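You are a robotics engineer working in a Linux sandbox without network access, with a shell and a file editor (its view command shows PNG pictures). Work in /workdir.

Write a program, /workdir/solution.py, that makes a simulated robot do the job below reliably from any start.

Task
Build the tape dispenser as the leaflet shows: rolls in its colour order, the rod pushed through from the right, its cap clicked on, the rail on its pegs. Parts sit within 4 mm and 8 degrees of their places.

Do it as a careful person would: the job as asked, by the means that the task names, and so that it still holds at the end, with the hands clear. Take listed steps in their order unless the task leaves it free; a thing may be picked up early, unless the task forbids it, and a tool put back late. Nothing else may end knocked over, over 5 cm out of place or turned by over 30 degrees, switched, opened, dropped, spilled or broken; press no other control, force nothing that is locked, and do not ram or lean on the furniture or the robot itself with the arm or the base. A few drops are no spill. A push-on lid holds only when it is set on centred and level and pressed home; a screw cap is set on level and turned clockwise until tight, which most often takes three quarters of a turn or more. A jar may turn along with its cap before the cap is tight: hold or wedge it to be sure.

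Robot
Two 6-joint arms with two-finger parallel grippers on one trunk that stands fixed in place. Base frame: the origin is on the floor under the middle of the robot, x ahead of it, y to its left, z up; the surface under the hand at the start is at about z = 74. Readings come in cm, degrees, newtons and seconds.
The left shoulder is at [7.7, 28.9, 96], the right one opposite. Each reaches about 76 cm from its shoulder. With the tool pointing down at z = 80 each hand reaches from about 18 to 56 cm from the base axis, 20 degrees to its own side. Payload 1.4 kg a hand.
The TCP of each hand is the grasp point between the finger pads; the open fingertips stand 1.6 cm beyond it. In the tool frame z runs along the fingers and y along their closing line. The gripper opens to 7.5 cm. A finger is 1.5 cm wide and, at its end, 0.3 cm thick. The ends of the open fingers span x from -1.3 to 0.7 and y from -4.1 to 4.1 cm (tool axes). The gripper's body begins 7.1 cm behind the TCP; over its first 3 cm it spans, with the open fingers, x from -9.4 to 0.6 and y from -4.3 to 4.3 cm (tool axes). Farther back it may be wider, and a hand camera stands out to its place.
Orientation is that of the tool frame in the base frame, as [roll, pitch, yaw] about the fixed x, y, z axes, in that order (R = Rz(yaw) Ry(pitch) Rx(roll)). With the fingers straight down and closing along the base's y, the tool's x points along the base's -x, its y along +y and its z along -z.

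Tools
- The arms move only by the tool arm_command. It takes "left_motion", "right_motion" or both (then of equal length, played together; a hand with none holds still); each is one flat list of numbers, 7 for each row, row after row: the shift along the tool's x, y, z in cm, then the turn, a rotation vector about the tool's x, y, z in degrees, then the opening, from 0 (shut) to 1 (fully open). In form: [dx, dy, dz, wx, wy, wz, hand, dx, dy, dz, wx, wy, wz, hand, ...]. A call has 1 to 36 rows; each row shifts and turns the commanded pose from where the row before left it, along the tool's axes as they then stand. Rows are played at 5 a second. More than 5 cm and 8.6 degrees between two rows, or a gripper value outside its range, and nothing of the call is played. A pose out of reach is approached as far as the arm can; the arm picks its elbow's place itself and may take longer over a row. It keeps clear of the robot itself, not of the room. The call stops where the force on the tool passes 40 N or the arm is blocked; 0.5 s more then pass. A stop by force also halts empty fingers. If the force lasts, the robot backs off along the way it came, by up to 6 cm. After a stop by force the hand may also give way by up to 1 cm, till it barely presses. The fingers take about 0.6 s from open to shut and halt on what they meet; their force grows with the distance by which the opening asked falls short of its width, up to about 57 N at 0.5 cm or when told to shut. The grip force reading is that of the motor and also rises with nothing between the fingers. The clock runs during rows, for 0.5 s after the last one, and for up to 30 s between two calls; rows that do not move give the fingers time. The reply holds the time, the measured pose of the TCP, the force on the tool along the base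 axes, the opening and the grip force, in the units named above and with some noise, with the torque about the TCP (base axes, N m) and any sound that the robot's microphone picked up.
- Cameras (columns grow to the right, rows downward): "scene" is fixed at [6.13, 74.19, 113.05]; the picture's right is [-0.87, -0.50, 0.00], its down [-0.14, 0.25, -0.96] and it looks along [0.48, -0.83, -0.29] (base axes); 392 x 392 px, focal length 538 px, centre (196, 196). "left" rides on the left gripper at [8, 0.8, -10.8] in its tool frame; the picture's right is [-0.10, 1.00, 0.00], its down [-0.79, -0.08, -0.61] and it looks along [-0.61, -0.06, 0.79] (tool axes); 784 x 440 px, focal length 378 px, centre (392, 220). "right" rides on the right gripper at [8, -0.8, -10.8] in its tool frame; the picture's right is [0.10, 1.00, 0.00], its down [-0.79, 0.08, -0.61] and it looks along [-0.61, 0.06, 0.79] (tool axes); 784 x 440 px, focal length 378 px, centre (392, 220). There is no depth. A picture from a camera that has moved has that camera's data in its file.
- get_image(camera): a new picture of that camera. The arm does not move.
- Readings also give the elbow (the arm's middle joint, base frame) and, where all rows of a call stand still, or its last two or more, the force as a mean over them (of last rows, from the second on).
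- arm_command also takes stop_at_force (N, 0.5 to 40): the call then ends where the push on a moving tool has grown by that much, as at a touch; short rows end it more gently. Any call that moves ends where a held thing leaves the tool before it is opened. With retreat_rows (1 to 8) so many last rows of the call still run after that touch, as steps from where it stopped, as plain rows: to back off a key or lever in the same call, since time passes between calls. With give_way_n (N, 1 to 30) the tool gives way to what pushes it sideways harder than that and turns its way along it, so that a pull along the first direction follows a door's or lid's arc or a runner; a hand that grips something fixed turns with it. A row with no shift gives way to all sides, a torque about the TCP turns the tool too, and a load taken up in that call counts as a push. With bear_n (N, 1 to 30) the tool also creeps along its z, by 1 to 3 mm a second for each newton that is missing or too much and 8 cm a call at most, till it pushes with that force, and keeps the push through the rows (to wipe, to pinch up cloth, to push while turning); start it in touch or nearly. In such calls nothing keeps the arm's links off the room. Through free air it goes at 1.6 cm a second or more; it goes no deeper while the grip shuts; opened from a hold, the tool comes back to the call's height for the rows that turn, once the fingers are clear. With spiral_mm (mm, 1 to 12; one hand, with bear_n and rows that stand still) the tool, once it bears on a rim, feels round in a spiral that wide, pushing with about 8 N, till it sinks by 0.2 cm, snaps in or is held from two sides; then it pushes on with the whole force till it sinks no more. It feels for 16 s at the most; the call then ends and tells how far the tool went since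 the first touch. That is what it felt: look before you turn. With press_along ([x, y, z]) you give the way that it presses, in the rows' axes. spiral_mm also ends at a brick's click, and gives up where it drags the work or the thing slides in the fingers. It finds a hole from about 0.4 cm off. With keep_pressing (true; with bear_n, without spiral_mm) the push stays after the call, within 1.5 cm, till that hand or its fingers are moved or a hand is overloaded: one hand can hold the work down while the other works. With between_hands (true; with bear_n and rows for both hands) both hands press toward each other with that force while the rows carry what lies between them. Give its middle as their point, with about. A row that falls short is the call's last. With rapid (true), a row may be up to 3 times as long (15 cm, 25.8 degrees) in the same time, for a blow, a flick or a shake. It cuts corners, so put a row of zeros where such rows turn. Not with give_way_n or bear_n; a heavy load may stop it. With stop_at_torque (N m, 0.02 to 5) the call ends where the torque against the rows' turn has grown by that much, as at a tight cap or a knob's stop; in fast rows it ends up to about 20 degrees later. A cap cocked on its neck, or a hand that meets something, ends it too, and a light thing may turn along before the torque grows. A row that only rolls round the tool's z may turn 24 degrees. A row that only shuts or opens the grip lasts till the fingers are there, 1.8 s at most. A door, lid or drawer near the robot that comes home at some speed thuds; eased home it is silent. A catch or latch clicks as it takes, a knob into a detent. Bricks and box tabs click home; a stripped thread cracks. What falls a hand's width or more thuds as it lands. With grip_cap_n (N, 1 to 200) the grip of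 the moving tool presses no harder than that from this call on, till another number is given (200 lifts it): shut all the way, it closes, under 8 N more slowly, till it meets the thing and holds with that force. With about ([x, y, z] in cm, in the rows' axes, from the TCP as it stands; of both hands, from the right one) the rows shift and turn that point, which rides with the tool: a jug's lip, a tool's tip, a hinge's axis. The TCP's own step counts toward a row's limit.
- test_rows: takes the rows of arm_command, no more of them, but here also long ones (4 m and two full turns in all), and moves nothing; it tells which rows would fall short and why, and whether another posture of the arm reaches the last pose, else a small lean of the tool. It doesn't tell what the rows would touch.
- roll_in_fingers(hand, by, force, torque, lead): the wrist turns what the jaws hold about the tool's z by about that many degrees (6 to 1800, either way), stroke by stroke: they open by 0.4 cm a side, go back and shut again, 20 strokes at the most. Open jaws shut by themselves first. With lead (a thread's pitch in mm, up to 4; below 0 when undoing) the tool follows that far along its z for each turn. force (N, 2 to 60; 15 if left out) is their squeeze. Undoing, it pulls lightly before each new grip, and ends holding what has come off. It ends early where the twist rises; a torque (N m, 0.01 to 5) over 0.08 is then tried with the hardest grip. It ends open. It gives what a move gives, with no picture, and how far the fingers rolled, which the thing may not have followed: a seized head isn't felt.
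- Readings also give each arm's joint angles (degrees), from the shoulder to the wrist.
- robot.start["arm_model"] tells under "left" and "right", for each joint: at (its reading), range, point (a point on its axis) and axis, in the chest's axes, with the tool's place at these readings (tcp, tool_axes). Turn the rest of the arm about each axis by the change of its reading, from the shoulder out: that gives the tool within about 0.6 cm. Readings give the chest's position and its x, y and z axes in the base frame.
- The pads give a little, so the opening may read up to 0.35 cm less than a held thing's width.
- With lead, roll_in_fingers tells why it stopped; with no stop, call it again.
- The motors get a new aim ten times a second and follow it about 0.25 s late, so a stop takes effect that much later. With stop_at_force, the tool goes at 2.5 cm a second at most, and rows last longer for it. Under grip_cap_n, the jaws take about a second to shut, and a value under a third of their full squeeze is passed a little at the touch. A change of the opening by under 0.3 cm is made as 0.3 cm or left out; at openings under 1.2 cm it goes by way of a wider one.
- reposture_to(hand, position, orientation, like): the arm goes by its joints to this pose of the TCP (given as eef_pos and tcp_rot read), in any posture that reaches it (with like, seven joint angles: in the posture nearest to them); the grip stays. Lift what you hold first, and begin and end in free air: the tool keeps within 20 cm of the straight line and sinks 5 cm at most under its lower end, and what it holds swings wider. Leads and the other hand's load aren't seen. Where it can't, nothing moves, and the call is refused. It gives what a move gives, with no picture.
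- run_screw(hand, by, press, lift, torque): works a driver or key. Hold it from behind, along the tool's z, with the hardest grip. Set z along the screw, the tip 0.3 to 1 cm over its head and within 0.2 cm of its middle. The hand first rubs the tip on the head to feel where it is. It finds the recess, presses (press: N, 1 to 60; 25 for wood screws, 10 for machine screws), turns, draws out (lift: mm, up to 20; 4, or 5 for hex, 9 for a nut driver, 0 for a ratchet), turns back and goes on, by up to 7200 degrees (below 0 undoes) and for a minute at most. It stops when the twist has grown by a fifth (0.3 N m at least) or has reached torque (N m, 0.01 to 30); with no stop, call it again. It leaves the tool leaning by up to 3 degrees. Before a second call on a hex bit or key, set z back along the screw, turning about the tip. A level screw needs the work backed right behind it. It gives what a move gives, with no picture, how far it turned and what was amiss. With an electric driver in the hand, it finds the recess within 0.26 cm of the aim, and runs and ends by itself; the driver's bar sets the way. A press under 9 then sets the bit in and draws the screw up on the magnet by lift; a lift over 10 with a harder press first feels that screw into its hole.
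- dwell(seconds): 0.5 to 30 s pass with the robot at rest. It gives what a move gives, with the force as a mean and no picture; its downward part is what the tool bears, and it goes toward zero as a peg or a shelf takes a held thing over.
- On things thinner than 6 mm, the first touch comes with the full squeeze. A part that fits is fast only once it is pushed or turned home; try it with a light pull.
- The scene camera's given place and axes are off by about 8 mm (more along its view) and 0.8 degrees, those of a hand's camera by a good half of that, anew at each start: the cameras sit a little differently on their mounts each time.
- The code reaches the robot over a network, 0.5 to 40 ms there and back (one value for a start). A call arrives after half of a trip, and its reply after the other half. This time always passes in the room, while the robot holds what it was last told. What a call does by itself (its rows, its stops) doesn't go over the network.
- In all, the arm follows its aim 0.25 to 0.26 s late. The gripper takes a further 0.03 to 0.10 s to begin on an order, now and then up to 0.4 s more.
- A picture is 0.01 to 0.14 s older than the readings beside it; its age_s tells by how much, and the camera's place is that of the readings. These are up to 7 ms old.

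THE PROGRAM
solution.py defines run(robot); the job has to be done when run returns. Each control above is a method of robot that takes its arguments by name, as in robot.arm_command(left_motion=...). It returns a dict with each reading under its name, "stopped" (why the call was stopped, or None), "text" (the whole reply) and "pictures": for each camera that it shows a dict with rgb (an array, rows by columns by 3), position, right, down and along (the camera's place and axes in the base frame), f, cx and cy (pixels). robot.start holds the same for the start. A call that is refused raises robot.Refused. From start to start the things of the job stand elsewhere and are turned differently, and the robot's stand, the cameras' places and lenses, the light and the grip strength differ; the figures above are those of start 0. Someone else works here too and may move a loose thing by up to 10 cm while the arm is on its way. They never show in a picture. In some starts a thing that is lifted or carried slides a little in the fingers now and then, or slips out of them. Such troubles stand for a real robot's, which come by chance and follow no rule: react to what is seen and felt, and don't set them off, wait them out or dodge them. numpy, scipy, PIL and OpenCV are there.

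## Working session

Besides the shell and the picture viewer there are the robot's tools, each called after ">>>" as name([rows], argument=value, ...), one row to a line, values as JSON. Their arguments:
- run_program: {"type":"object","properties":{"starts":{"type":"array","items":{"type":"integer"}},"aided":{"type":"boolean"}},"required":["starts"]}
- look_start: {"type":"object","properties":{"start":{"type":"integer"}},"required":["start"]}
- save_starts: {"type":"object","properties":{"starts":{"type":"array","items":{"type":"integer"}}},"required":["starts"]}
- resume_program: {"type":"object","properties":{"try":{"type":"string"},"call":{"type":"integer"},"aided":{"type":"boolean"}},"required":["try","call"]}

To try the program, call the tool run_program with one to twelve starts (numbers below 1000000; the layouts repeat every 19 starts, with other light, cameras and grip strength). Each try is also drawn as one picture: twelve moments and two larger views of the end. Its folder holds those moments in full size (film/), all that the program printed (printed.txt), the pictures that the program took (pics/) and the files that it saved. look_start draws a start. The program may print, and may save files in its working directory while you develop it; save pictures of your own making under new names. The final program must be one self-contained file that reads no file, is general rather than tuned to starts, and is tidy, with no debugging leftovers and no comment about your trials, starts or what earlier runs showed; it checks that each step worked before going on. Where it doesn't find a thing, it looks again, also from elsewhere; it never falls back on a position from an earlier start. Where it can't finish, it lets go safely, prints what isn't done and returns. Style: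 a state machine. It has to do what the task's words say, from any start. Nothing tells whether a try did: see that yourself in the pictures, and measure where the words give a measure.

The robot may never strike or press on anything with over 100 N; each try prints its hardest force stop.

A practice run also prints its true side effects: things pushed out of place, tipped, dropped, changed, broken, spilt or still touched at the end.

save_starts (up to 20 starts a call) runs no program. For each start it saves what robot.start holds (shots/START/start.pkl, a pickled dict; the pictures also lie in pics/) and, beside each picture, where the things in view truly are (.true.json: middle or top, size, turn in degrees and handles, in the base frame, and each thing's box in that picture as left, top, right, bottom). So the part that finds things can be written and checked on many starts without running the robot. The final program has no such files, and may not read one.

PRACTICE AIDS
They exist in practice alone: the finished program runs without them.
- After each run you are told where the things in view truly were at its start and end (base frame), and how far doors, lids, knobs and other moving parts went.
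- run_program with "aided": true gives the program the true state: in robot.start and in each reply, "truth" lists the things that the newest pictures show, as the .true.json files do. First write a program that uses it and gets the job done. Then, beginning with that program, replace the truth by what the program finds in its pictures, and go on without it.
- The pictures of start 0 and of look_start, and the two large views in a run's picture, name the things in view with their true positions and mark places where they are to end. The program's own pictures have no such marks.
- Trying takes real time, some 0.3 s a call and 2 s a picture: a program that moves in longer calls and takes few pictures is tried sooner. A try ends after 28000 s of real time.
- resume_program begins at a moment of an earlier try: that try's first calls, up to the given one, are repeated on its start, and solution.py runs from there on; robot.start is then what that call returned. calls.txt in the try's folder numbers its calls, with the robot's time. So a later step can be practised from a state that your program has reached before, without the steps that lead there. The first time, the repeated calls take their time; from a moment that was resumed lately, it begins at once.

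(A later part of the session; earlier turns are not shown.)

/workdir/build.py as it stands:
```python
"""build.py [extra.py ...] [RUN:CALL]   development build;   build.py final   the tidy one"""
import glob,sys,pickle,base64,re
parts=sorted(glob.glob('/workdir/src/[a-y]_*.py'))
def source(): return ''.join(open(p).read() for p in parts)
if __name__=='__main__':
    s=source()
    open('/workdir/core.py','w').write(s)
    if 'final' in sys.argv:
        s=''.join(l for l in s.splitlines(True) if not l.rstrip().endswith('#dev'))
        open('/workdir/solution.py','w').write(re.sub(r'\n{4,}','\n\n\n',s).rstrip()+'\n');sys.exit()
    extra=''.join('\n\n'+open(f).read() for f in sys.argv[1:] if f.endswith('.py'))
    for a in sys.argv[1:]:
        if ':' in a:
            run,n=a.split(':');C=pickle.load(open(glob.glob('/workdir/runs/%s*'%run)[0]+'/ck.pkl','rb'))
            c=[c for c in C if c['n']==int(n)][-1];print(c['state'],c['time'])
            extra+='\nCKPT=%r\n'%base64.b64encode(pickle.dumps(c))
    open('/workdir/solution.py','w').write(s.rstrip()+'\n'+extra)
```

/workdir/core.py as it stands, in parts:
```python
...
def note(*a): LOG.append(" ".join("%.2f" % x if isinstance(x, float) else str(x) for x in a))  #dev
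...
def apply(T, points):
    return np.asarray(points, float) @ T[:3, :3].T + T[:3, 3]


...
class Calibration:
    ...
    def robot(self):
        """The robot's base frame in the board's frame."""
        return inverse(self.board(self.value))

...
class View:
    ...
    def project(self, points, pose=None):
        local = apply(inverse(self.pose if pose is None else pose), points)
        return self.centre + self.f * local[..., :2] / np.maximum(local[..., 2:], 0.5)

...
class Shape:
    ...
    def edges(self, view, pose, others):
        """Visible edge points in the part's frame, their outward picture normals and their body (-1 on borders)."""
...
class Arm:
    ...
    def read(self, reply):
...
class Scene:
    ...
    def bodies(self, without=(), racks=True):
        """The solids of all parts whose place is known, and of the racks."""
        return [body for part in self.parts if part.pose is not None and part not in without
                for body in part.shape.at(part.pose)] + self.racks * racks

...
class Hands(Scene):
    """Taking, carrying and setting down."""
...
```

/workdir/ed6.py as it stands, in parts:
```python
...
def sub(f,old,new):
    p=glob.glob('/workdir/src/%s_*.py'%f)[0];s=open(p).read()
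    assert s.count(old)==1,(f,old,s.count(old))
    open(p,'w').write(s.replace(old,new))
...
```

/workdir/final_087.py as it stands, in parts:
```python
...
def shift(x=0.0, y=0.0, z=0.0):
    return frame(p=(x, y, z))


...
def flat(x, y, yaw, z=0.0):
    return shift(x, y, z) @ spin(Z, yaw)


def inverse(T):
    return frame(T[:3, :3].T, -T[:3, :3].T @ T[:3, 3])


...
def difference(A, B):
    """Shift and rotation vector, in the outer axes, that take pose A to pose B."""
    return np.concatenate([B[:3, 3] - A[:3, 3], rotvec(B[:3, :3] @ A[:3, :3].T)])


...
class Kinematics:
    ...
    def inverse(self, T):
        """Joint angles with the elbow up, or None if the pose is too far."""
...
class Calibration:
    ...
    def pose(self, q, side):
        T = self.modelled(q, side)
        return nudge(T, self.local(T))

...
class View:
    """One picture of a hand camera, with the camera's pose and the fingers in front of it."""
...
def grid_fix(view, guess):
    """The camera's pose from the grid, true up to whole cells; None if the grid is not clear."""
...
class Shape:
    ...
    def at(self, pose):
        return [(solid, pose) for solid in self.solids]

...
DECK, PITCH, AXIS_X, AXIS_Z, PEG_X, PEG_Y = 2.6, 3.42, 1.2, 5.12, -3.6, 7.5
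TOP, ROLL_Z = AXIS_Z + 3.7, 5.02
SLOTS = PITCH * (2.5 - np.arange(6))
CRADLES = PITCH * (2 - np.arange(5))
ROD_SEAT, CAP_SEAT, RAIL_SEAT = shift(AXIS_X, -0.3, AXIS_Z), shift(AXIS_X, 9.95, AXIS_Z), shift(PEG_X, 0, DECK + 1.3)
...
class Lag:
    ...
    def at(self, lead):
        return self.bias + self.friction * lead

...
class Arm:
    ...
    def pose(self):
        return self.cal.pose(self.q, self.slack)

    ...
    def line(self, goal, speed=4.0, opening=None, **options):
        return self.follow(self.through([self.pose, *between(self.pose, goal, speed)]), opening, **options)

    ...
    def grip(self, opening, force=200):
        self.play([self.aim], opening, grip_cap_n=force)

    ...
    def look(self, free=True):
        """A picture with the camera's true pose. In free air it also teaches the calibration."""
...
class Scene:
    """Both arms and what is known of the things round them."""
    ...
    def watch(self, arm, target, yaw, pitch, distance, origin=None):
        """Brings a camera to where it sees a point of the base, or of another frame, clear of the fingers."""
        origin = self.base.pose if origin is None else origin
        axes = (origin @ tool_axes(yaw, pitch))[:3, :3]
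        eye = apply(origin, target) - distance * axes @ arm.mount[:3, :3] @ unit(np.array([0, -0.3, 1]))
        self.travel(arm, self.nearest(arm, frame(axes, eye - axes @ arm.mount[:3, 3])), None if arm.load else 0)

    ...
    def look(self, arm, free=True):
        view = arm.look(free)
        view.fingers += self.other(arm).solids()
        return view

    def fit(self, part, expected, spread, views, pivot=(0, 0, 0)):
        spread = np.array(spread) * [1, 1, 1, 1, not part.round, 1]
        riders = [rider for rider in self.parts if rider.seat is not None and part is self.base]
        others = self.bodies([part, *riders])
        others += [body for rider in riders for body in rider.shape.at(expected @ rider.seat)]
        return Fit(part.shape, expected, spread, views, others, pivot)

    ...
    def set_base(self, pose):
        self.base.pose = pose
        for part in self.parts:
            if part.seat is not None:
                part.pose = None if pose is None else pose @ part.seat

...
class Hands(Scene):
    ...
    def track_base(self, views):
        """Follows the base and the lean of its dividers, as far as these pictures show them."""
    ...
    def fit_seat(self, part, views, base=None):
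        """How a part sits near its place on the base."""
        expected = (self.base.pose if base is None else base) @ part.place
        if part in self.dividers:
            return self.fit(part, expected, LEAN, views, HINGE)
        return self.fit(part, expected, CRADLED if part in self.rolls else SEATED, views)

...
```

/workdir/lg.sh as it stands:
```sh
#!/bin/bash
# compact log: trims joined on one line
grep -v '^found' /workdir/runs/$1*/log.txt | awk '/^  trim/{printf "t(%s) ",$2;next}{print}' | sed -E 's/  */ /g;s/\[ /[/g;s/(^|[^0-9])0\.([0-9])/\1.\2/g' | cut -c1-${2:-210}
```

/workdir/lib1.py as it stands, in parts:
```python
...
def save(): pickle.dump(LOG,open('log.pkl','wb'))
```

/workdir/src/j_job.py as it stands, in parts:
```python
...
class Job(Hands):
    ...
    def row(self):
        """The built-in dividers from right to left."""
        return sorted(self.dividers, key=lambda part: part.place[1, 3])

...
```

>>> resume_program(try="087_start140", call=469)

```text
start 140: the program ran to its end; ended at 806 s after 2 calls; force stops 1, the hardest at 40 N; side effects: tape rod is still touched; tape cap is still touched; picture: runs/093_start140/film.png
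truly, at the start (base frame, cm): dispenser base middle [38.0, -2.9, 76.8], turned -90.0 degrees; divider middle [40.5, 34.1, 78.5], turned -90.0 degrees; divider middle [40.5, 30.1, 78.5], turned -90.0 degrees; divider middle [40.5, 26.1, 78.5], turned -90.0 degrees; divider middle [40.6, 22.1, 78.5], turned -90.0 degrees; divider middle [40.6, 18.1, 78.5], turned -90.0 degrees; divider middle [40.6, 14.1, 78.5], turned -90.0 degrees; washi tape middle [27.4, -31.7, 77.2], turned -180.0 degrees; washi tape middle [27.4, -42.9, 77.2], turned -180.0 degrees; washi tape middle [27.3, -20.5, 77.2], turned -180.0 degrees; washi tape middle [27.4, -37.3, 77.2], turned -180.0 degrees; washi tape middle [27.3, -26.1, 77.2], turned -180.0 degrees; dispenser rod middle [45.4, -31.1, 76.2], turned -91.0 degrees; front rail middle [29.2, -2.7, 76.3], turned 92.0 degrees; end cap middle [27.6, 18.0, 76.2], turned -90.0 degrees; blue project board middle [32.7, -4.5, 75.1], turned -90.0 degrees
truly, at the end (base frame, cm): dispenser base middle [30.6, 2.5, 76.8], turned -94.0 degrees; divider middle [32.5, 11.0, 80.1], turned 86.0 degrees; divider middle [32.0, 4.3, 80.0], turned -94.0 degrees; divider middle [31.7, 0.7, 80.0], turned -94.0 degrees; divider middle [31.4, -2.6, 80.0], turned -94.0 degrees; divider middle [31.2, -5.9, 80.0], turned -94.0 degrees; dispenser rod middle [31.8, 2.1, 80.0], turned -24.0 degrees; front rail middle [21.2, 18.2, 76.3], turned 90.0 degrees; end cap middle [27.7, 18.1, 76.4], turned -178.0 degrees; blue project board middle [32.8, -4.3, 75.1], turned -90.0 degrees; tape dispenser leaflet middle [65.6, -6.7, 87.3], turned -87.0 degrees
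time: 806.0
left_eef_pos: [27.93, 19.06, 77.39]
left_tcp_rot: [178.1, 37.7, 86.6]
left_wrist_force: [-0.2, -0.4, 0.7]
left_ft_torque: [0.03, 0.04, 0.0]
left_gripper_width: 2.27
left_grip_force: 45.9
left_joint angles: [11.0, 12.1, 0.0, 149.0, 10.7, 53.0, -79.0]
left_elbow: [13.39, 28.62, 121.81]
right_eef_pos: [30.93, -8.82, 80.3]
right_tcp_rot: [161.5, 38.3, -107.8]
right_wrist_force: [0.4, -0.3, 1.2]
right_ft_torqu
```

```bash
cd /workdir; ls runs/093_start140/pics | tail -6; python3 - <<'E'
import cv2,numpy as np,glob
a=cv2.imread('runs/087_start140/pics/510_left.png')
b=cv2.imread(sorted(glob.glob('runs/093_start140/pics/*left.png'))[-1])
cv2.imwrite('v/a.png',np.hstack([cv2.resize(i[20:320,250:550],None,fx=2.4,fy=2.4,interpolation=cv2.INTER_CUBIC) for i in (a,b)]))
E
cat > solution.py <<'E'
def run(robot):
    s = robot.start
    print(s["stopped"], s["left_wrist_force"], s["left_eef_pos"], s["left_tcp_rot"], s["left_gripper_width"], s["text"][-330:])
E
```

```text
519_left.json
519_left.png
520_scene.json
520_scene.png
```

View /workdir/v/a.png

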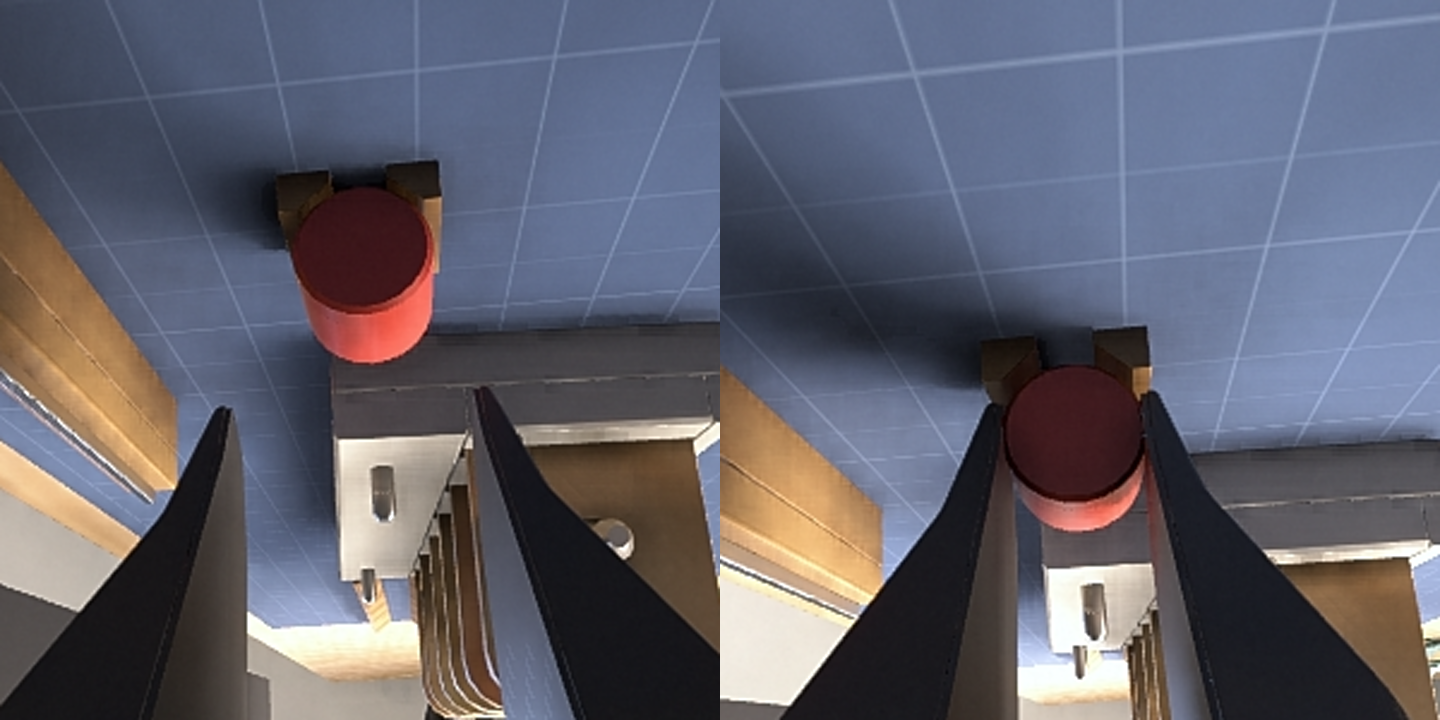

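>>> resume_program(try="087_start140", call=468)

```text
start 140: the program ran to its end; ended at 805 s after 0 calls; force stops 0; side effects: tapes board is still touched; tape rod is still touched; picture: runs/094_start140/film.png
truly, at the start (base frame, cm): dispenser base middle [38.0, -2.9, 76.8], turned -90.0 degrees; divider middle [40.5, 34.1, 78.5], turned -90.0 degrees; divider middle [40.5, 30.1, 78.5], turned -90.0 degrees; divider middle [40.5, 26.1, 78.5], turned -90.0 degrees; divider middle [40.6, 22.1, 78.5], turned -90.0 degrees; divider middle [40.6, 18.1, 78.5], turned -90.0 degrees; divider middle [40.6, 14.1, 78.5], turned -90.0 degrees; washi tape middle [27.4, -31.7, 77.2], turned -180.0 degrees; washi tape middle [27.4, -42.9, 77.2], turned -180.0 degrees; washi tape middle [27.3, -20.5, 77.2], turned -180.0 degrees; washi tape middle [27.4, -37.3, 77.2], turned -180.0 degrees; washi tape middle [27.3, -26.1, 77.2], turned -180.0 degrees; dispenser rod middle [45.4, -31.1, 76.2], turned -91.0 degrees; front rail middle [29.2, -2.7, 76.3], turned 92.0 degrees; end cap middle [27.6, 18.0, 76.2], turned -90.0 degrees; blue project board middle [32.7, -4.5, 75.1], turned -90.0 degrees
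truly, at the end (base frame, cm): dispenser base middle [30.6, 2.5, 76.8], turned -94.0 degrees; divider middle [32.5, 11.0, 80.1], turned 86.0 degrees; divider middle [32.2, 7.5, 80.0], turned -94.0 degrees; divider middle [31.9, 4.3, 80.0], turned -94.0 degrees; divider middle [31.7, 0.7, 80.0], turned -94.0 degrees; divider middle [31.4, -2.6, 80.0], turned -94.0 degrees; divider middle [31.2, -5.9, 80.0], turned -94.0 degrees; washi tape middle [32.3, 9.3, 79.8], turned 176.0 degrees; washi tape middle [32.1, 6.0, 79.8], turned -4.0 degrees; washi tape middle [31.8, 2.6, 79.8], turned 176.0 degrees; washi tape middle [31.5, -0.8, 79.8], turned -4.0 degrees; washi tape middle [31.3, -4.1, 79.8], turned 176.0 degrees; dispenser rod middle [31.8, 2.1, 80.0], turned -24.0 degrees; front rail middle [21.2, 18.2, 76.3], turned 90.0 degrees; end cap middle [27.6, 18.1, 76.2], turned -89.0 degrees; blue project board middle [32.7, -4.3, 75.1], turned -90.0 degrees
None [1.3, 0.5, 0.4] [27.83, 19.04, 77.15] [178.5, 37.5, 86.7] 2.73 1]
right_gripper_width: 2.25
right_grip_force: 59.2
right_joint angles: [25.8, 21.6, 0.0, 127.6, 17.6, 49.9, -47.9]
right_elbow: [16.51, -24.89, 120.5]
left joints allow a turn about the tool's z of: [30.0, -210.0]
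chest position: [-0.01, 0.01, 96.0]
chest axes: [[1.0, 0.0, 0.0], [0.0, 1.0, 0.0], [0.0, 0.0, 1.0]]
stops so far: 1
```

```bash
cd /workdir; grep -n "TRACE\|note(" src/*.py | grep -i "trace\|grip\|clos\|seiz" | cut -c1-220; python3 - <<'E'
import glob,re,collections,numpy as np
D=collections.defaultdict(list)
for d in sorted(glob.glob('runs/07[78]_*')+glob.glob('runs/08[268]_*')):
    try: L=open(d+'/log.txt').read().split('\n')
    except: continue
    print([l for l in L if 'grip' in l or 'closed' in l or 'took' in l][:3]);break
E
```

```text
src/a_head.py:20:LOG, KEEP, TRACE = [], [], []  #dev
src/f_arm.py:61:        for arm in arms: TRACE.append(dict(hand=arm.hand, aims=np.array([p[0] for p in paths[arm][first:first + 36]]), q=arm.q, bias=np.c_[arm.lag.bias, arm.lag.friction], f=reply[arm.hand + "_wrist_force
src/i_hands.py:159:        note("gripped", arm.width, arm.reply[arm.hand + '_grip_force'], difference(tool, arm.pose) * [1, 1, 1, 57, 57, 57])  #dev
['gripped 1.35 28.80 [ 0.    0.03 -0.2   0.21  0.17  0.05]', 'gripped 4.54 57.90 [-0.02 -0.06 -0.18 -0.44 -0.06  0.15]', 'gripped 5.55 26.70 [-0.15  0.1  -0.14  0.01  0.1   0.21]']
```

```bash
cd /workdir; sed -n 140,185p src/i_hands.py | cut -c1-170; cat > t96.py <<'E'
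import glob,re,collections,numpy as np,sys
D=collections.defaultdict(list)
for d in sorted(sum([glob.glob('runs/%s_*'%r) for r in sys.argv[1:]],[])):
    try: L=open(d+'/log.txt').read().split('\n')
    except: continue
    for l in L:
        if l.startswith('=='): st=l.split()[1]
        if l.startswith('gripped'):
            n=[float(x) for x in re.findall(r'-?\d+\.?\d*',l)]
            nom=min((0.5,1.0,1.4,2.4,4.4,4.94,5.6),key=lambda w:abs(w-n[0]-.1))
            D[st,nom,int(round(n[1]/12))].append((n[0],n[1],n[4],d[-3:]))
for k,v in sorted(D.items()):
    w=np.array([x[0] for x in v]);z=np.array([x[2] for x in v])
    print(k,len(v),'w',np.percentile(w,[0,5,50,95,100]).round(2),'dz',np.percentile(z,[0,5,50,95,100]).round(2),[(x[0],x[2],x[3]) for x in v if x[0]>np.median(w)+.12][:6])
E
python3 t96.py 06 07 077 078 082 086 088 070 071 072 073 074 075 076
```

```text
        rise = shift(z=top + 1.5 - lowest(finger_solids(part.pose @ grasp.tool, 0)))
        for _ in range(3):
            self.travel(arm, arm.joints(rise @ part.pose @ grasp.tool), grasp.opening)
            self.relocate(part, [self.look(arm)], 0.7 if self.lies(part) else 2.5)
            if apart(arm.pose, rise @ part.pose @ grasp.tool)[0] < 2:
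                break
        return self.close_on(part, grasp, part.pose @ grasp.tool, rise, force)

    def close_on(self, part, grasp, tool, rise, force):
        arm = grasp.arm
        arm.arrive(rise @ tool)
        arm.line(tool, free=False)
        note("at grasp", difference(tool, arm.pose) * [1, 1, 1, 57, 57, 57])  #dev
        if arm.pose[2, 3] - tool[2, 3] > 0.45 or apart(tool, arm.pose)[0] > (0.5 if part.seat is None else 0.8):
            arm.line(rise @ tool)
            raise Trouble("the fingers did not get round the %s" % part.name)
        miss = difference(np.eye(4), inverse(tool) @ arm.pose) * [1, 0, 1, 0, 1, 0]
        arm.grip(0, force)
        arm.load, arm.hold, arm.grasp = part, inverse(grasp.tool @ nudge(np.eye(4), miss)), grasp
        note("gripped", arm.width, arm.reply[arm.hand + '_grip_force'], difference(tool, arm.pose) * [1, 1, 1, 57, 57, 57])  #dev
        self.check_grip(arm)
        arm.lag.doubt(0.5)
        return tool

    def take(self, part, grasp, force, lift):
        arm = grasp.arm
        if arm.load is part:
            return
        if not self.other(arm).load:
            self.park(self.other(arm))
        tool = self.seize(part, grasp, force)
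        arm.origin = part.pose
        arm.reach(shift(z=lift) @ tool, 0.5)
        note("lifted", arm.width, difference(shift(z=lift) @ tool, arm.pose) * [1, 1, 1, 57, 57, 57], arm.reply[arm.hand + "_wrist_force"])  #dev
        self.check_grip(arm)

    def holds(self, arm):
        return -0.55 < arm.width - arm.grasp.width < 0.35

    def check_grip(self, arm):
        self.book(arm.load, arm.pose @ arm.hold)
        if not self.holds(arm):
            raise Trouble("the %s is not in the fingers" % arm.load.name)

    def let_go(self, arm, rise, opening=None):
        """Opens the fingers a little and draws the hand up."""Traceback (most recent call last):
  File "/workdir/t96.py", line 11, in <module>
    D[st,nom,int(round(n[1]/12))].append((n[0],n[1],n[4],d[-3:]))
      ^^
NameError: name 'st' is not defined. Did you mean: 'set'?
```

```bash
cd /workdir; cp final_087.py solution.py; sed -i "s/    for l in L:/    st='?'\n    for l in L:/" t96.py; python3 t96.py 070 071 072 073 074 075 076 077 078 082 086 088
```

```text
('?', 1.4, 3) 1 w [1.31 1.31 1.31 1.31 1.31] dz [-0.11 -0.11 -0.11 -0.11 -0.11] []
('aim_rod', 0.5, 4) 22 w [0.38 0.39 0.4  0.42 0.43] dz [-0.28 -0.24 -0.12  0.01  0.07] []
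('aim_rod', 0.5, 5) 26 w [0.38 0.38 0.4  0.42 0.42] dz [-0.33 -0.32 -0.05  0.08  0.13] []
('home_rod', 0.5, 4) 23 w [0.38 0.39 0.4  0.42 0.42] dz [-0.27 -0.2  -0.04  0.08  0.1 ] []
('home_rod', 0.5, 5) 24 w [0.37 0.38 0.4  0.41 0.42] dz [-0.31 -0.24 -0.02  0.09  0.16] []
('inspect', 0.5, 4) 41 w [0.38 0.38 0.4  0.42 0.42] dz [-0.21 -0.16 -0.03  0.08  0.18] []
('inspect', 0.5, 5) 53 w [0.38 0.38 0.4  0.41 0.42] dz [-0.35 -0.25 -0.09  0.13  0.21] []
('place_base', 1.4, 2) 18 w [1.33 1.33 1.36 1.37 1.37] dz [-0.3  -0.27 -0.14 -0.01  0.  ] []
('place_base', 1.4, 3) 6 w [1.33 1.34 1.36 1.36 1.36] dz [-0.16 -0.16 -0.1   0.07  0.12] []
('place_base', 4.4, 4) 24 w [4.53 4.53 4.54 4.55 4.56] dz [-0.24 -0.17 -0.08 -0.01  0.05] []
('place_base', 4.4, 5) 32 w [4.51 4.52 4.54 4.55 4.56] dz [-0.3  -0.21 -0.08  0.14  0.17] []
('push_rod', 0.5, 4) 66 w [0.38 0.39 0.41 0.42 0.43] dz [-0.31 -0.28 -0.1   0.07  0.12] []
('push_rod', 0.5, 5) 75 w [0.38 0.39 0.4  0.42 0.43] dz [-0.36 -0.23 -0.06  0.11  0.17] []
('set_cap', 2.4, 1) 8 w [2.3  2.31 2.34 2.35 2.35] dz [-0.18 -0.17 -0.1  -0.02  0.01] []
('set_cap', 2.4, 4) 63 w [2.23 2.24 2.28 2.33 2.74] dz [-0.21 -0.14 -0.04  0.09  0.15] [(2.74, -0.11, '117'), (2.74, -0.12, '122'), (2.73, -0.16, '133')]
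('set_cap', 2.4, 5) 33 w [2.23 2.24 2.26 2.28 2.29] dz [-0.17 -0.15 -0.02  0.08  0.12] []
('set_divider', 5.6, 2) 223 w [5.51 5.54 5.54 5.55 5.56] dz [-0.49 -0.31 -0.12  0.04  0.2 ] []
('set_divider', 5.6, 3) 60 w [5.53 5.53 5.54 5.55 5.55] dz [-0.44 -0.29 -0.11  0.01  0.04] []
('set_rail', 1.4, 3) 51 w [1.29 1.29 1.32 1.33 1.33] dz [-0.41 -0.31 -0.1   0.06  0.11] []
('set_roll', 2.4, 1) 237 w [2.46 2.47 2.48 2.5  2.5 ] dz [-0.35 -0.27 -0.13  0.    0.08] []
('set_roll', 2.4, 2) 4 w [2.48 2.48 2.48 2.48 2.48] dz [-0.24 -0.23 -0.12 -0.07 -0.07] []
('take_rod', 1.0, 4) 21 w [0.83 0.84 0.87 0.9  0.9 ] dz [-0.4  -0.31 -0.05  0.09  0.11] []
('take_rod', 1.0, 5) 26 w [0.83 0.85 0.88 0.89 0.9 ] dz [-0.54 -0.31 -0.05  0.14  0.2 ] []
('take_rod', 2.4, 4) 45 w [2.23 2.23 2.26 2.28 2.28] dz [-0.27 -0.22 -0.09  0.03  0.09] []
('take_rod', 2.4, 5) 49 w [2.23 2.24 2.26 2.27 2.27] dz [-0.33 -0.21 -0.07  0.08  0.15] []
```

```bash
cd /workdir; python3 - <<'E'
from ed6 import sub
sub('i','''        miss = difference(np.eye(4), inverse(tool) @ arm.pose) * [1, 0, 1, 0, 1, 0]
        arm.grip(0, force)
        arm.load,''','''        for _ in range(3):
            miss = difference(np.eye(4), inverse(tool) @ arm.pose) * [1, 0, 1, 0, 1, 0]
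            arm.grip(0, force)
            if arm.width < grasp.width + 0.2:
                break
            note("too wide", arm.width)  #dev
            arm.grip(grasp.opening)   # the fingertips have closed on the rack
            arm.line(shift(z=0.2) @ arm.pose, free=False)
        arm.load,''')
E
python3 build.py xdev.py; cp final_087.py solution.py
cat > t97.py <<'E'
from kv import *
import json
def load(d,n,board):
    j=json.load(open('%s/pics/%s.json'%(d,n)));j['rgb']=np.array(Image.open('%s/pics/%s.png'%(d,n)).convert('RGB'))
    v=View(j);g=inverse(board)@v.given;v.pose=g;p=grid_fix(v,g);v.pose=p;v.fixed=True;return v
def built(B):
    S=Scene(R);S.base.pose=B
    for p,y in zip(S.dividers,SLOTS): p.place=p.seat=shift(AXIS_X,y,AXIS_Z)
    for p,y in zip(S.rolls,CRADLES): p.place=p.seat=shift(AXIS_X,y,ROLL_Z)
    for p,T in((S.rod,ROD_SEAT),(S.cap,CAP_SEAT),(S.rail,RAIL_SEAT)): p.place=p.seat=T
    S.set_base(B);S.base.spread=(.7,.7,0,0,0,4);return S
d='runs/087_start147';board=flat(32.7,-8.2,0,74.88);B0=inverse(board)@flat(29.5,.8,-4,74.88)
vs=[load(d,n,board) for n in('638_left','641_right')]
for v in vs:
    best=None
    for i,j in itertools.product((-1,0,1),(-1,0,1)):
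        S=built(shift(2*i,2*j)@B0);f=S.fit(S.base,S.base.pose,(.3,.3,0,0,0,1),[v])
        if best is None or f.evidence>best[0]: best=f.evidence,i,j
    v.pose=shift(-2*best[1],-2*best[2])@v.pose
np.set_printoptions(precision=2,suppress=True)
for views in ([vs[0]],[vs[1]],vs):
    S=built(B0);S.track_base(views);print('base',difference(B0,S.base.pose)*[1,1,1,57,57,57])
    print(' div',[(p.seat[:3,3]-p.place[:3,3]).round(2).tolist() for p in S.dividers[::5]])
    for p in(S.rod,S.cap):
        f=S.fit_seat(p,views);print(' ',p.name,(inverse(S.base.pose@p.place)@f.pose)[:3,3],'%.2f'%f.support,f.count)
E
python3 t97.py
```

```text
Traceback (most recent call last):
  File "/workdir/t97.py", line 22, in <module>
    S=built(B0);S.track_base(views);print('base',difference(B0,S.base.pose)*[1,1,1,57,57,57])
                ^^^^^^^^^^^^
AttributeError: 'Scene' object has no attribute 'track_base'
```

```bash
cd /workdir; grep -n "too wide" src/i_hands.py | head -2; md5sum solution.py final_087.py; sed -i 's/S=Scene(R);S.base.pose=B/S=Hands(R);S.base.pose=B/' t97.py; python3 t97.py
```

```text
161:            note("too wide", arm.width)  #dev
c18569aac4d82a2b65b33afa0449d14e  solution.py
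c18569aac4d82a2b65b33afa0449d14e  final_087.py
base [-0.24  0.05  0.    0.    0.    0.13]
 div [[0.34, -0.09, 0.06], [0.28, 0.03, 0.02]]
  rod [0.08 0.01 0.04] 1.00 24
  cap [ 0.33 -0.27  0.14] 1.00 48
base [0.05 0.03 0.   0.   0.   0.28]
 div [[0.14, -0.06, -0.03], [0.0, 0.01, -0.04]]
  rod [-0.01 -0.13  0.  ] 1.00 26
  cap [ 0.12 -0.23  0.04] 1.00 43
base [0. 0. 0. 0. 0. 0.]
 div [[0.14, -0.05, -0.01], [0.09, 0.03, -0.04]]
  rod [ 0.03 -0.07  0.01] 1.00 50
  cap [ 0.13 -0.19  0.04] 1.00 91
```

```bash
cd /workdir; grep -n "def misplaced" -A 8 src/j_job.py | cut -c1-150; python3 - <<'E'
from ed6 import sub
sub('j','''    def misplaced(self, arm):
        """Measures from above all that is built in, and tells which parts are not seen to sit in their places."""
        self.watch(arm, (-0.3, 0, AXIS_Z), 0, 5, 25)
        views, parts = [self.look(arm)], set()
        self.track_base(views)
''','''    def overview(self, arm):
        """A picture of the whole dispenser from above."""
        self.watch(arm, (-0.3, 0, AXIS_Z), 0, 5, 25)
        return self.look(arm)

    def misplaced(self, *views):
        """Measures all that is built in, and tells which parts are not seen to sit in their places."""
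        parts = set()
        self.track_base(views)
''')
sub('j','''what one camera doubts, the other looks at."""''','''what one camera doubts, both look at."""''')
sub('j','''        untouched, doubtful = self.row(), self.misplaced(self.left)
''','''        view = self.overview(self.left)
        untouched, doubtful = self.row(), self.misplaced(view)
''')
sub('j','''            doubtful = self.misplaced(self.left)
''','''            view = self.overview(self.left)
            doubtful = self.misplaced(view)
''')
sub('j','doubtful &= self.misplaced(self.right)','doubtful &= self.misplaced(view, self.overview(self.right))')
E
python3 build.py xdev.py; cp final_087.py solution.py
cat >> t97.py <<'E'
print('sequence')
S=built(B0)
for views in ((vs[0],),(vs[0],vs[1])):
    S.track_base(views);print('base',difference(B0,S.base.pose)*[1,1,1,57,57,57])
    for p in(S.rod,S.cap,S.rail):
        f=S.fit_seat(p,views);print(' ',p.name,(inverse(S.base.pose@p.place)@f.pose)[:3,3],'%.2f'%f.support,f.count)
E
python3 t97.py | sed -n '/sequence/,$p'
```

```text
369:    def misplaced(self, arm):
370-        """Measures from above all that is built in, and tells which parts are not seen to sit in their places."""
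371-        self.watch(arm, (-0.3, 0, AXIS_Z), 0, 5, 25)
372-        views, parts = [self.look(arm)], set()
373-        self.track_base(views)
374-        tru(self, "inspect")  #dev
375-        for part in self.parts:
376-            if part.seat is not None:
377-                fit = self.fit_seat(part, views)
sequence
base [-0.24  0.05  0.    0.    0.    0.13]
  rod [0.08 0.01 0.04] 1.00 24
  cap [ 0.33 -0.27  0.14] 1.00 48
  rail [ 0.22 -0.06  0.1 ] 0.97 101
base [-0.24  0.05  0.    0.    0.    0.13]
  rod [ 0.1  -0.02  0.03] 0.98 50
  cap [ 0.33 -0.27  0.14] 1.00 91
  rail [ 0.21 -0.05  0.13] 0.98 224
```

```bash
cd /workdir; cat >> t97.py <<'E'
print('detail')
ims=[]
for B in (B0,shift(-.24,.05)@B0):
    for views in ([vs[0]],[vs[1]],vs):
        S=built(B);f=S.fit(S.base,B,STILL,views);print(difference(B0,f.pose)*[1,1,1,57,57,57],'%.2f'%f.support,f.count)
for v in vs:
    S=built(B0);z=2.6;im=cv2.resize(v.raw,None,fx=z,fy=z,interpolation=cv2.INTER_CUBIC)
    pts,n,o=BASE.edges(v,B0,S.bodies([S.base]))
    for q in v.project(apply(B0,pts)): cv2.circle(im,(int((q[0]*z-.5)*16),int((q[1]*z-.5)*16)),20,(255,0,0),-1,cv2.LINE_AA,4)
    ims.append(im[:int(150*z),int(190*z):int(610*z)])
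Image.fromarray(np.vstack(ims)).save('v/a.png')
E
python3 t97.py | sed -n '/detail/,$p'
```

```text
detail
[-0.24  0.05  0.    0.    0.    0.13] 0.67 87
[0.05 0.03 0.   0.   0.   0.28] 0.68 127
[0.02 0.02 0.   0.   0.   0.04] 0.52 258
[-0.56  0.05  0.    0.    0.   -0.26] 0.46 67
[0.04 0.02 0.   0.   0.   0.19] 0.56 146
[-0.6   0.06  0.    0.    0.    0.04] 0.56 126
```

View /workdir/v/a.png

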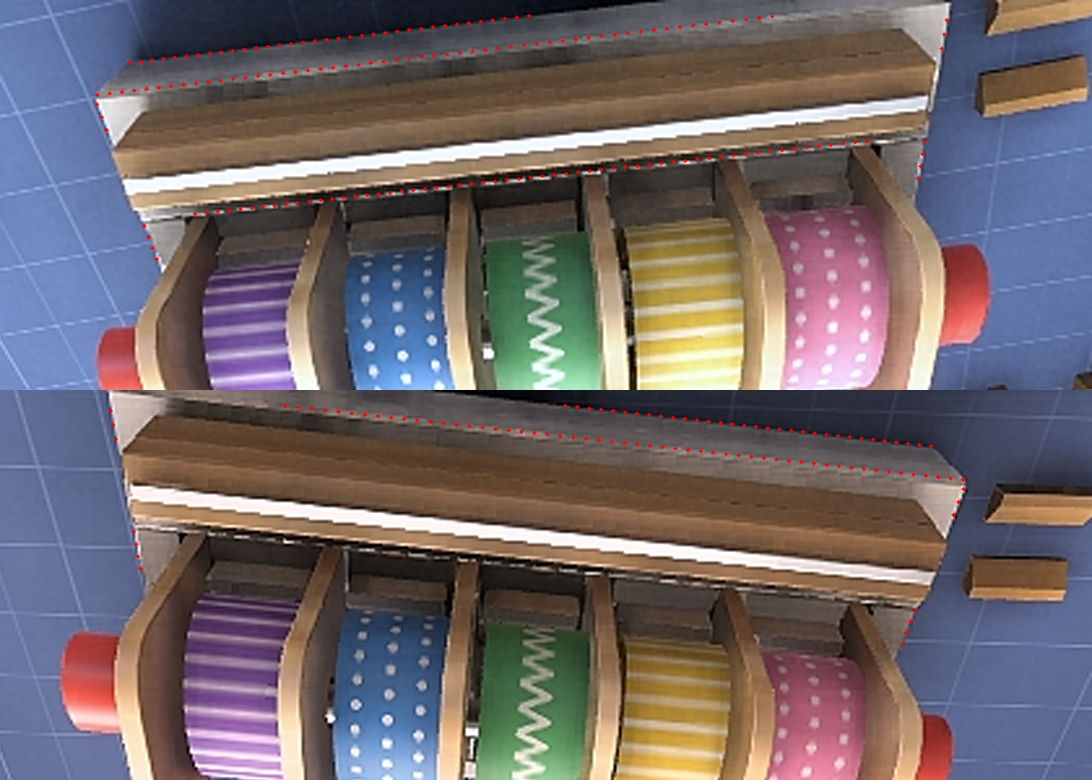

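```bash
cd /workdir; cp src_bak9/j_job.py src/j_job.py; python3 - <<'E'
from ed6 import sub
sub('j','((0, 0.1), (0, 0.35), (0, -0.2), (0.3, 0.1), (-0.3, 0.1))','((0, 0.18), (0, 0.38), (0, -0.1), (0.25, 0.2), (-0.25, 0.2))')
sub('j','self.watch(arm, (-0.3, 0, AXIS_Z), 0, 5, 25)','self.watch(arm, (-1.3, 0, AXIS_Z), 0, 5, 26)')
E
python3 build.py final; diff final_087.py solution.py
grep -n "^==" runs/086_start133/log.txt | sed -n '/set_cap/,$p'; grep -n "^== set_cap" -A12 runs/086_start133/log.txt | cut -c1-140
grep "^== \(set_cap\|inspect\)" runs/082_start117/log.txt runs/082_start122/log.txt runs/082_start119/log.txt runs/086_start124/log.txt
```

```text
1667,1668c1667,1673
<         miss = difference(np.eye(4), inverse(tool) @ arm.pose) * [1, 0, 1, 0, 1, 0]
<         arm.grip(0, force)
---
>         for _ in range(3):
>             miss = difference(np.eye(4), inverse(tool) @ arm.pose) * [1, 0, 1, 0, 1, 0]
>             arm.grip(0, force)
>             if arm.width < grasp.width + 0.2:
>                 break
>             arm.grip(grasp.opening)   # the fingertips have closed on the rack
>             arm.line(shift(z=0.2) @ arm.pose, free=False)
2213c2218
<         self.watch(arm, (-0.3, 0, AXIS_Z), 0, 5, 25)
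---
>         self.watch(arm, (-1.3, 0, AXIS_Z), 0, 5, 26)
538:== set_cap call 457 t 787.20
579:== click_cap call 489 t 833.40
596:== inspect call 502 t 846.40
688:== set_rail call 552 t 922.10
735:== inspect call 587 t 972.80
768:== end call 594 t 999.60
538:== set_cap call 457 t 787.20
539-chose cap left 0.00 0.00
540-look 103 right True [-0.06 -0.12 -0.01] 788.40
541-track [ 0.02 -0.03  0.  ] 0.95 132 -0.2/0.42 -0.1/0.31 0.1/0.95 0.4/0.88 -1.4/0.47 -1.4/0.92
542-relocate rod [-0.01 -0.06  0.07 -0.09  0.01 -0.05] 1.00 39
543-at grasp [ 0.16  0.04  0.09 -0.01 -0.03  0.19]
544-gripped 2.26 57.30 [ 0.14 -0.02  0.03  0.01  0.03  0.05]
545-look 104 left True [-0.1  -0.09  0.02] 800.70
546-relocate cap [-0.01 -0.04 -0.04  0.    0.    0.27] 0.93 90
547-at grasp [-0.02  0.02  0.07  0.35  0.26  0.25]
548-gripped 2.73 46.50 [ 0.09  0.1  -0.16  0.46 -0.23 -0.29]
549-lifted 2.26 [-0.42  0.04 -0.29  0.12  0.92 -0.07] [0.3, -0.4, -1.9]
550-look 105 left True [ 0.11 -0.12 -0.01] 811.60
runs/082_start117/log.txt:== set_cap call 544 t 964.60
runs/082_start117/log.txt:== inspect call 585 t 1017.30
runs/082_start117/log.txt:== inspect call 668 t 1142.10
runs/082_start122/log.txt:== set_cap call 481 t 840.30
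runs/082_start122/log.txt:== inspect call 552 t 946.90
runs/082_start122/log.txt:== inspect call 614 t 1044.80
runs/082_start119/log.txt:== set_cap call 496 t 861.00
runs/082_start119/log.txt:== inspect call 555 t 933.70
runs/082_start119/log.txt:== inspect call 620 t 1040.90
runs/086_start124/log.txt:== set_cap call 462 t 812.40
runs/086_start124/log.txt:== inspect call 500 t 862.20
runs/086_start124/log.txt:== inspect call 566 t 967.00
```

```bash
cd /workdir; cat > xdeep.py <<'E'
_close_on=Hands.close_on
def deep(self,part,grasp,tool,rise,force):
    if part is self.cap and part.seat is None:
        return _close_on(self,part,grasp._replace(tool=inverse(part.pose)@shift(z=-.2)@tool),shift(z=-.2)@tool,rise,force)
    return _close_on(self,part,grasp,tool,rise,force)
Hands.close_on=deep
E
python3 build.py xdev.py xdeep.py 086_start133:457
```

```text
set_cap 787.2
```

>>> resume_program(try="086_start133", call=457)

```text
start 133: the program ran to its end; ended at 970 s after 119 calls; force stops 0; side effects: none; picture: runs/095_start133/film.png
truly, at the start (base frame, cm): dispenser base middle [50.5, 1.6, 76.8], turned -95.0 degrees; divider middle [48.8, 33.8, 78.5], turned -89.0 degrees; divider middle [48.9, 29.8, 78.5], turned -89.0 degrees; divider middle [48.9, 25.8, 78.5], turned -89.0 degrees; divider middle [48.9, 21.8, 78.5], turned -89.0 degrees; divider middle [49.0, 17.8, 78.5], turned -89.0 degrees; divider middle [49.0, 13.8, 78.5], turned -89.0 degrees; washi tape middle [36.0, -32.0, 77.2], turned -176.0 degrees; washi tape middle [36.1, -43.2, 77.2], turned -176.0 degrees; washi tape middle [35.9, -20.8, 77.2], turned -176.0 degrees; washi tape middle [36.1, -37.6, 77.2], turned -176.0 degrees; washi tape middle [35.9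, -26.4, 77.2], turned -176.0 degrees; dispenser rod middle [54.0, -31.4, 76.2], turned -96.0 degrees; front rail middle [37.8, 2.1, 76.3], turned 106.0 degrees; end cap middle [36.0, 17.6, 76.2], turned -89.0 degrees; blue project board middle [41.2, -4.8, 75.1], turned -89.0 degrees
truly, at the end (base frame, cm): dispenser base middle [32.1, 1.7, 76.8], turned -94.0 degrees; divider middle [33.9, 10.1, 80.0], turned 85.0 degrees; divider middle [33.6, 6.6, 80.0], turned -94.0 degrees; divider middle [33.4, 3.3, 80.0], turned -94.0 degrees; divider middle [33.2, -0.1, 80.0], turned -94.0 degrees; divider middle [32.9, -3.5, 80.0], turned -94.0 degrees; divider middle [32.6, -6.9, 80.0], turned -94.0 degrees; washi tape middle [33.8, 8.1, 79.8], turned 176.0 degrees; washi tape middle [33.5, 5.1, 79.8], turned -4.0 degrees; washi tape middle [33.3, 1.8, 79.8], turned -4.0 degrees; washi tape middle [33.0, -1.6, 79.8], turned 176.0 degrees; washi tape middle [32.7, -5.0, 79.8], turned 176.0 degrees; dispenser rod middle [33.3, 1.2, 79.8], turned -4.0 degrees; front rail middle [28.4, 2.0, 79.0], turned -94.0 degrees; end cap middle [34.1, 11.5, 79.8], turned -4.0 degrees; blue project board middle [41.2, -4.7, 75.1], turned -89.0 degrees
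The dispenser is built.
```

```bash
cd /workdir; ./lg.sh 095 130 | sed -n 1,34p; ./lg.sh 095 130 | tail -19; n=$(grep "^look" runs/095_start133/log.txt | tail -1 | cut -d' ' -f2); python3 kv.py 095 1 1.3 $n
```

```text
== set_cap call 457 t 787.20
chose cap left .00 .00
look 0 right True [-.08 -.14 -.02] 788.40
track [.01 -.03 .01] .91 132 -.2/.40 -.2/.31 .0/.95 -4.5/.85 -1.4/.36 -1.5/.92
relocate rod [-.01 -.06 .07 -.1 .01 -.04] 1.00 39
at grasp [.03 -.04 .17 .06 .1 -.28]
gripped 2.26 57.10 [.04 -.03 .11 .12 0. -.25]
look 1 left True [-.11 -.1 0. ] 800.20
relocate cap [-.01 .01 -.02 0. 0. .74] .82 90
at grasp [.01 .06 .07 .04 .19 .1 ]
too wide 2.73
gripped 2.26 44.80 [.07 .21 .37 .54 -.21 .18]
lifted 2.26 [-0. .07 .14 .1 -.35 .05] [.1, .3, -2.5]
look 2 left True [-.08 -.06 -.02] 811.50
hold [0. -.03 -.03 .43 -.03 .03] .94 52
track [.01 .03 .15] .64 101 1.4/.25 -1.0/.00 1.4/.96 -2.4/.00 .0/.00 .5/.53
poise [.23 2.23 .26]
t(1.69) t(.92) t(.82) look 3 left True [-.01 .02 -.01] 818.90
hold [-0. -.02 -.01 .14 -.01 .16] .83 52
track [.01 .03 .1 ] .72 123 -2.2/.00 -1.1/.00 2.3/.97 2.3/.42 .0/.00 .4/.47
poise [.12 -.02 .06]
t(1.25) t(.55) look 4 left True [-.04 0. -0. ] 824.00
hold [-0. 0. 0. -.2 .02 .05] .83 52
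track [-0. 0. .04] .69 120 -2.1/.00 -1.4/.00 .9/.97 .5/.40 .0/.00 .3/.44
poise [-.05 -.01 -.05]
 vice .0 .2 -1.59 -.12 [.11 .06 -.34 .33] [-.12 .08 -.12 -.28] [.1, .5, -.2] 
 vice .0 .4 -.84 -.13 [-.09 .05 -.16 -.22] [-.08 .1 -.16 -.01] [-.4, 1.7, .0] 
 vice .0 .6 -.17 -.11 [-.11 .05 .02 .2 ] [-.04 .08 -.1 .03] [-4.8, 1.0, -.7] 
 vice .0 .7 -.08 -.10 [-.13 .04 .31 .25] [-.04 .08 -.09 0. ] [-1.9, 2.0, -.8] 
pressed 3 steps .0 N short -.02 False
 vice .0 .2 -.12 -.12 [-.08 .06 .3 .12] [-.04 .09 -.1 .03] [-2.9, .6, -.3] 
look 5 left True [-.08 -.07 -.04] 830.30
look 6 right True [-.05 -.17 -.06] 830.30
track [-.03 -.03 -.29] .80 273 .3/.69 .5/.52 4.2/.94 -1.2/.94 -.8/.00 -3.3/.74
seated rail [0. .05 .04 -.1 -.07 -.01] .94 166
== inspect call 572 t 955.30
look 25 left True [-.12 -.09 -0. ] 964.50
track [-.02 -.01 -.05] .83 150 .3/.69 -.0/.87 .1/.97 .7/.92 .0/.99 .1/.71
final pink roll [-.01 -.26 .02 .28 -.02 .26] .98 51
final yellow roll [.01 .19 .03 .12 -.01 .11] .53 36
final green roll [-.04 .11 .04 -1.02 .09 -.07] .96 47
final blue roll [.05 .2 .01 -.03 .01 -.43] .89 53
final purple roll [.01 .16 -.01 -.15 .01 -.4 ] .63 49
final rod [.05 .06 .01 -.54 .05 .18] .95 22
final cap [.05 -.09 .01 .07 -.01 .02] 1.00 50
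final divider [.07 -.02 .02 .3 .05 -.1 ] .69 98
final divider [.05 .01 .01 -.04 .05 -.12] .87 62
final divider [.06 -.03 -.01 .1 -.05 -.11] .98 98
final divider [.06 -.06 0. .68 -0. .19] .91 98
final divider [.04 -.01 .02 .02 .05 .01] .99 98
final divider [.13 -.01 .01 .13 .11 -.15] .72 99
final rail [0. .08 .02 -.12 .12 -.02] .93 85
== end call 576 t 970.20
```

View /workdir/v/a.png

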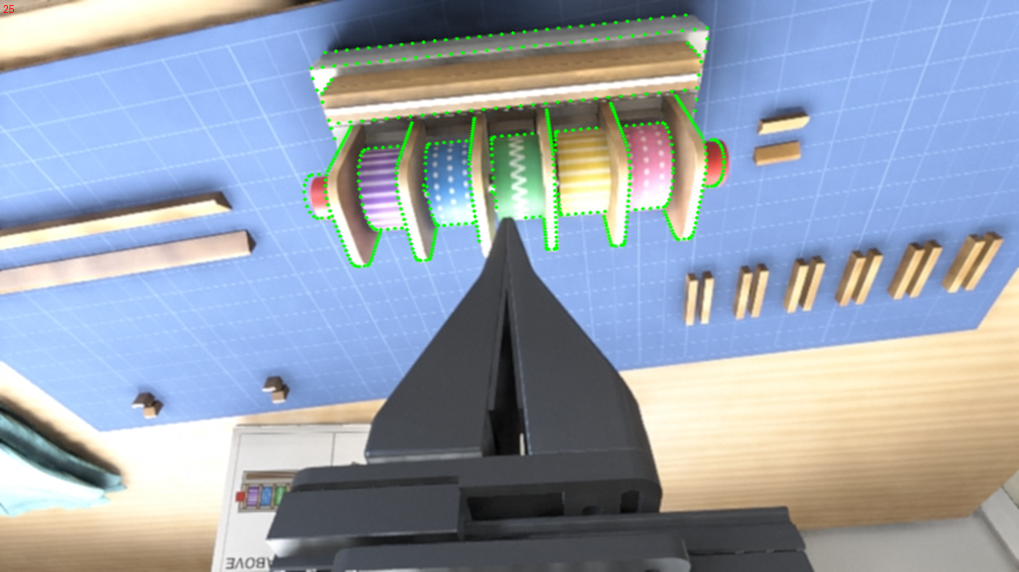

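```bash
cd /workdir; cp -r src src_bak10; python3 build.py final && python3 lint.py; awk 'length>120' solution.py; grep -c "note(\|tru(\|checkpoint\|open(\|pickle\|#dev" solution.py; cp solution.py final_096.py; md5sum solution.py
```

```text
unused local candidates score
undefined set() 2337 lines
0
5dcc33bd80d9d1dfd3bfe41563639b0b  solution.py
```

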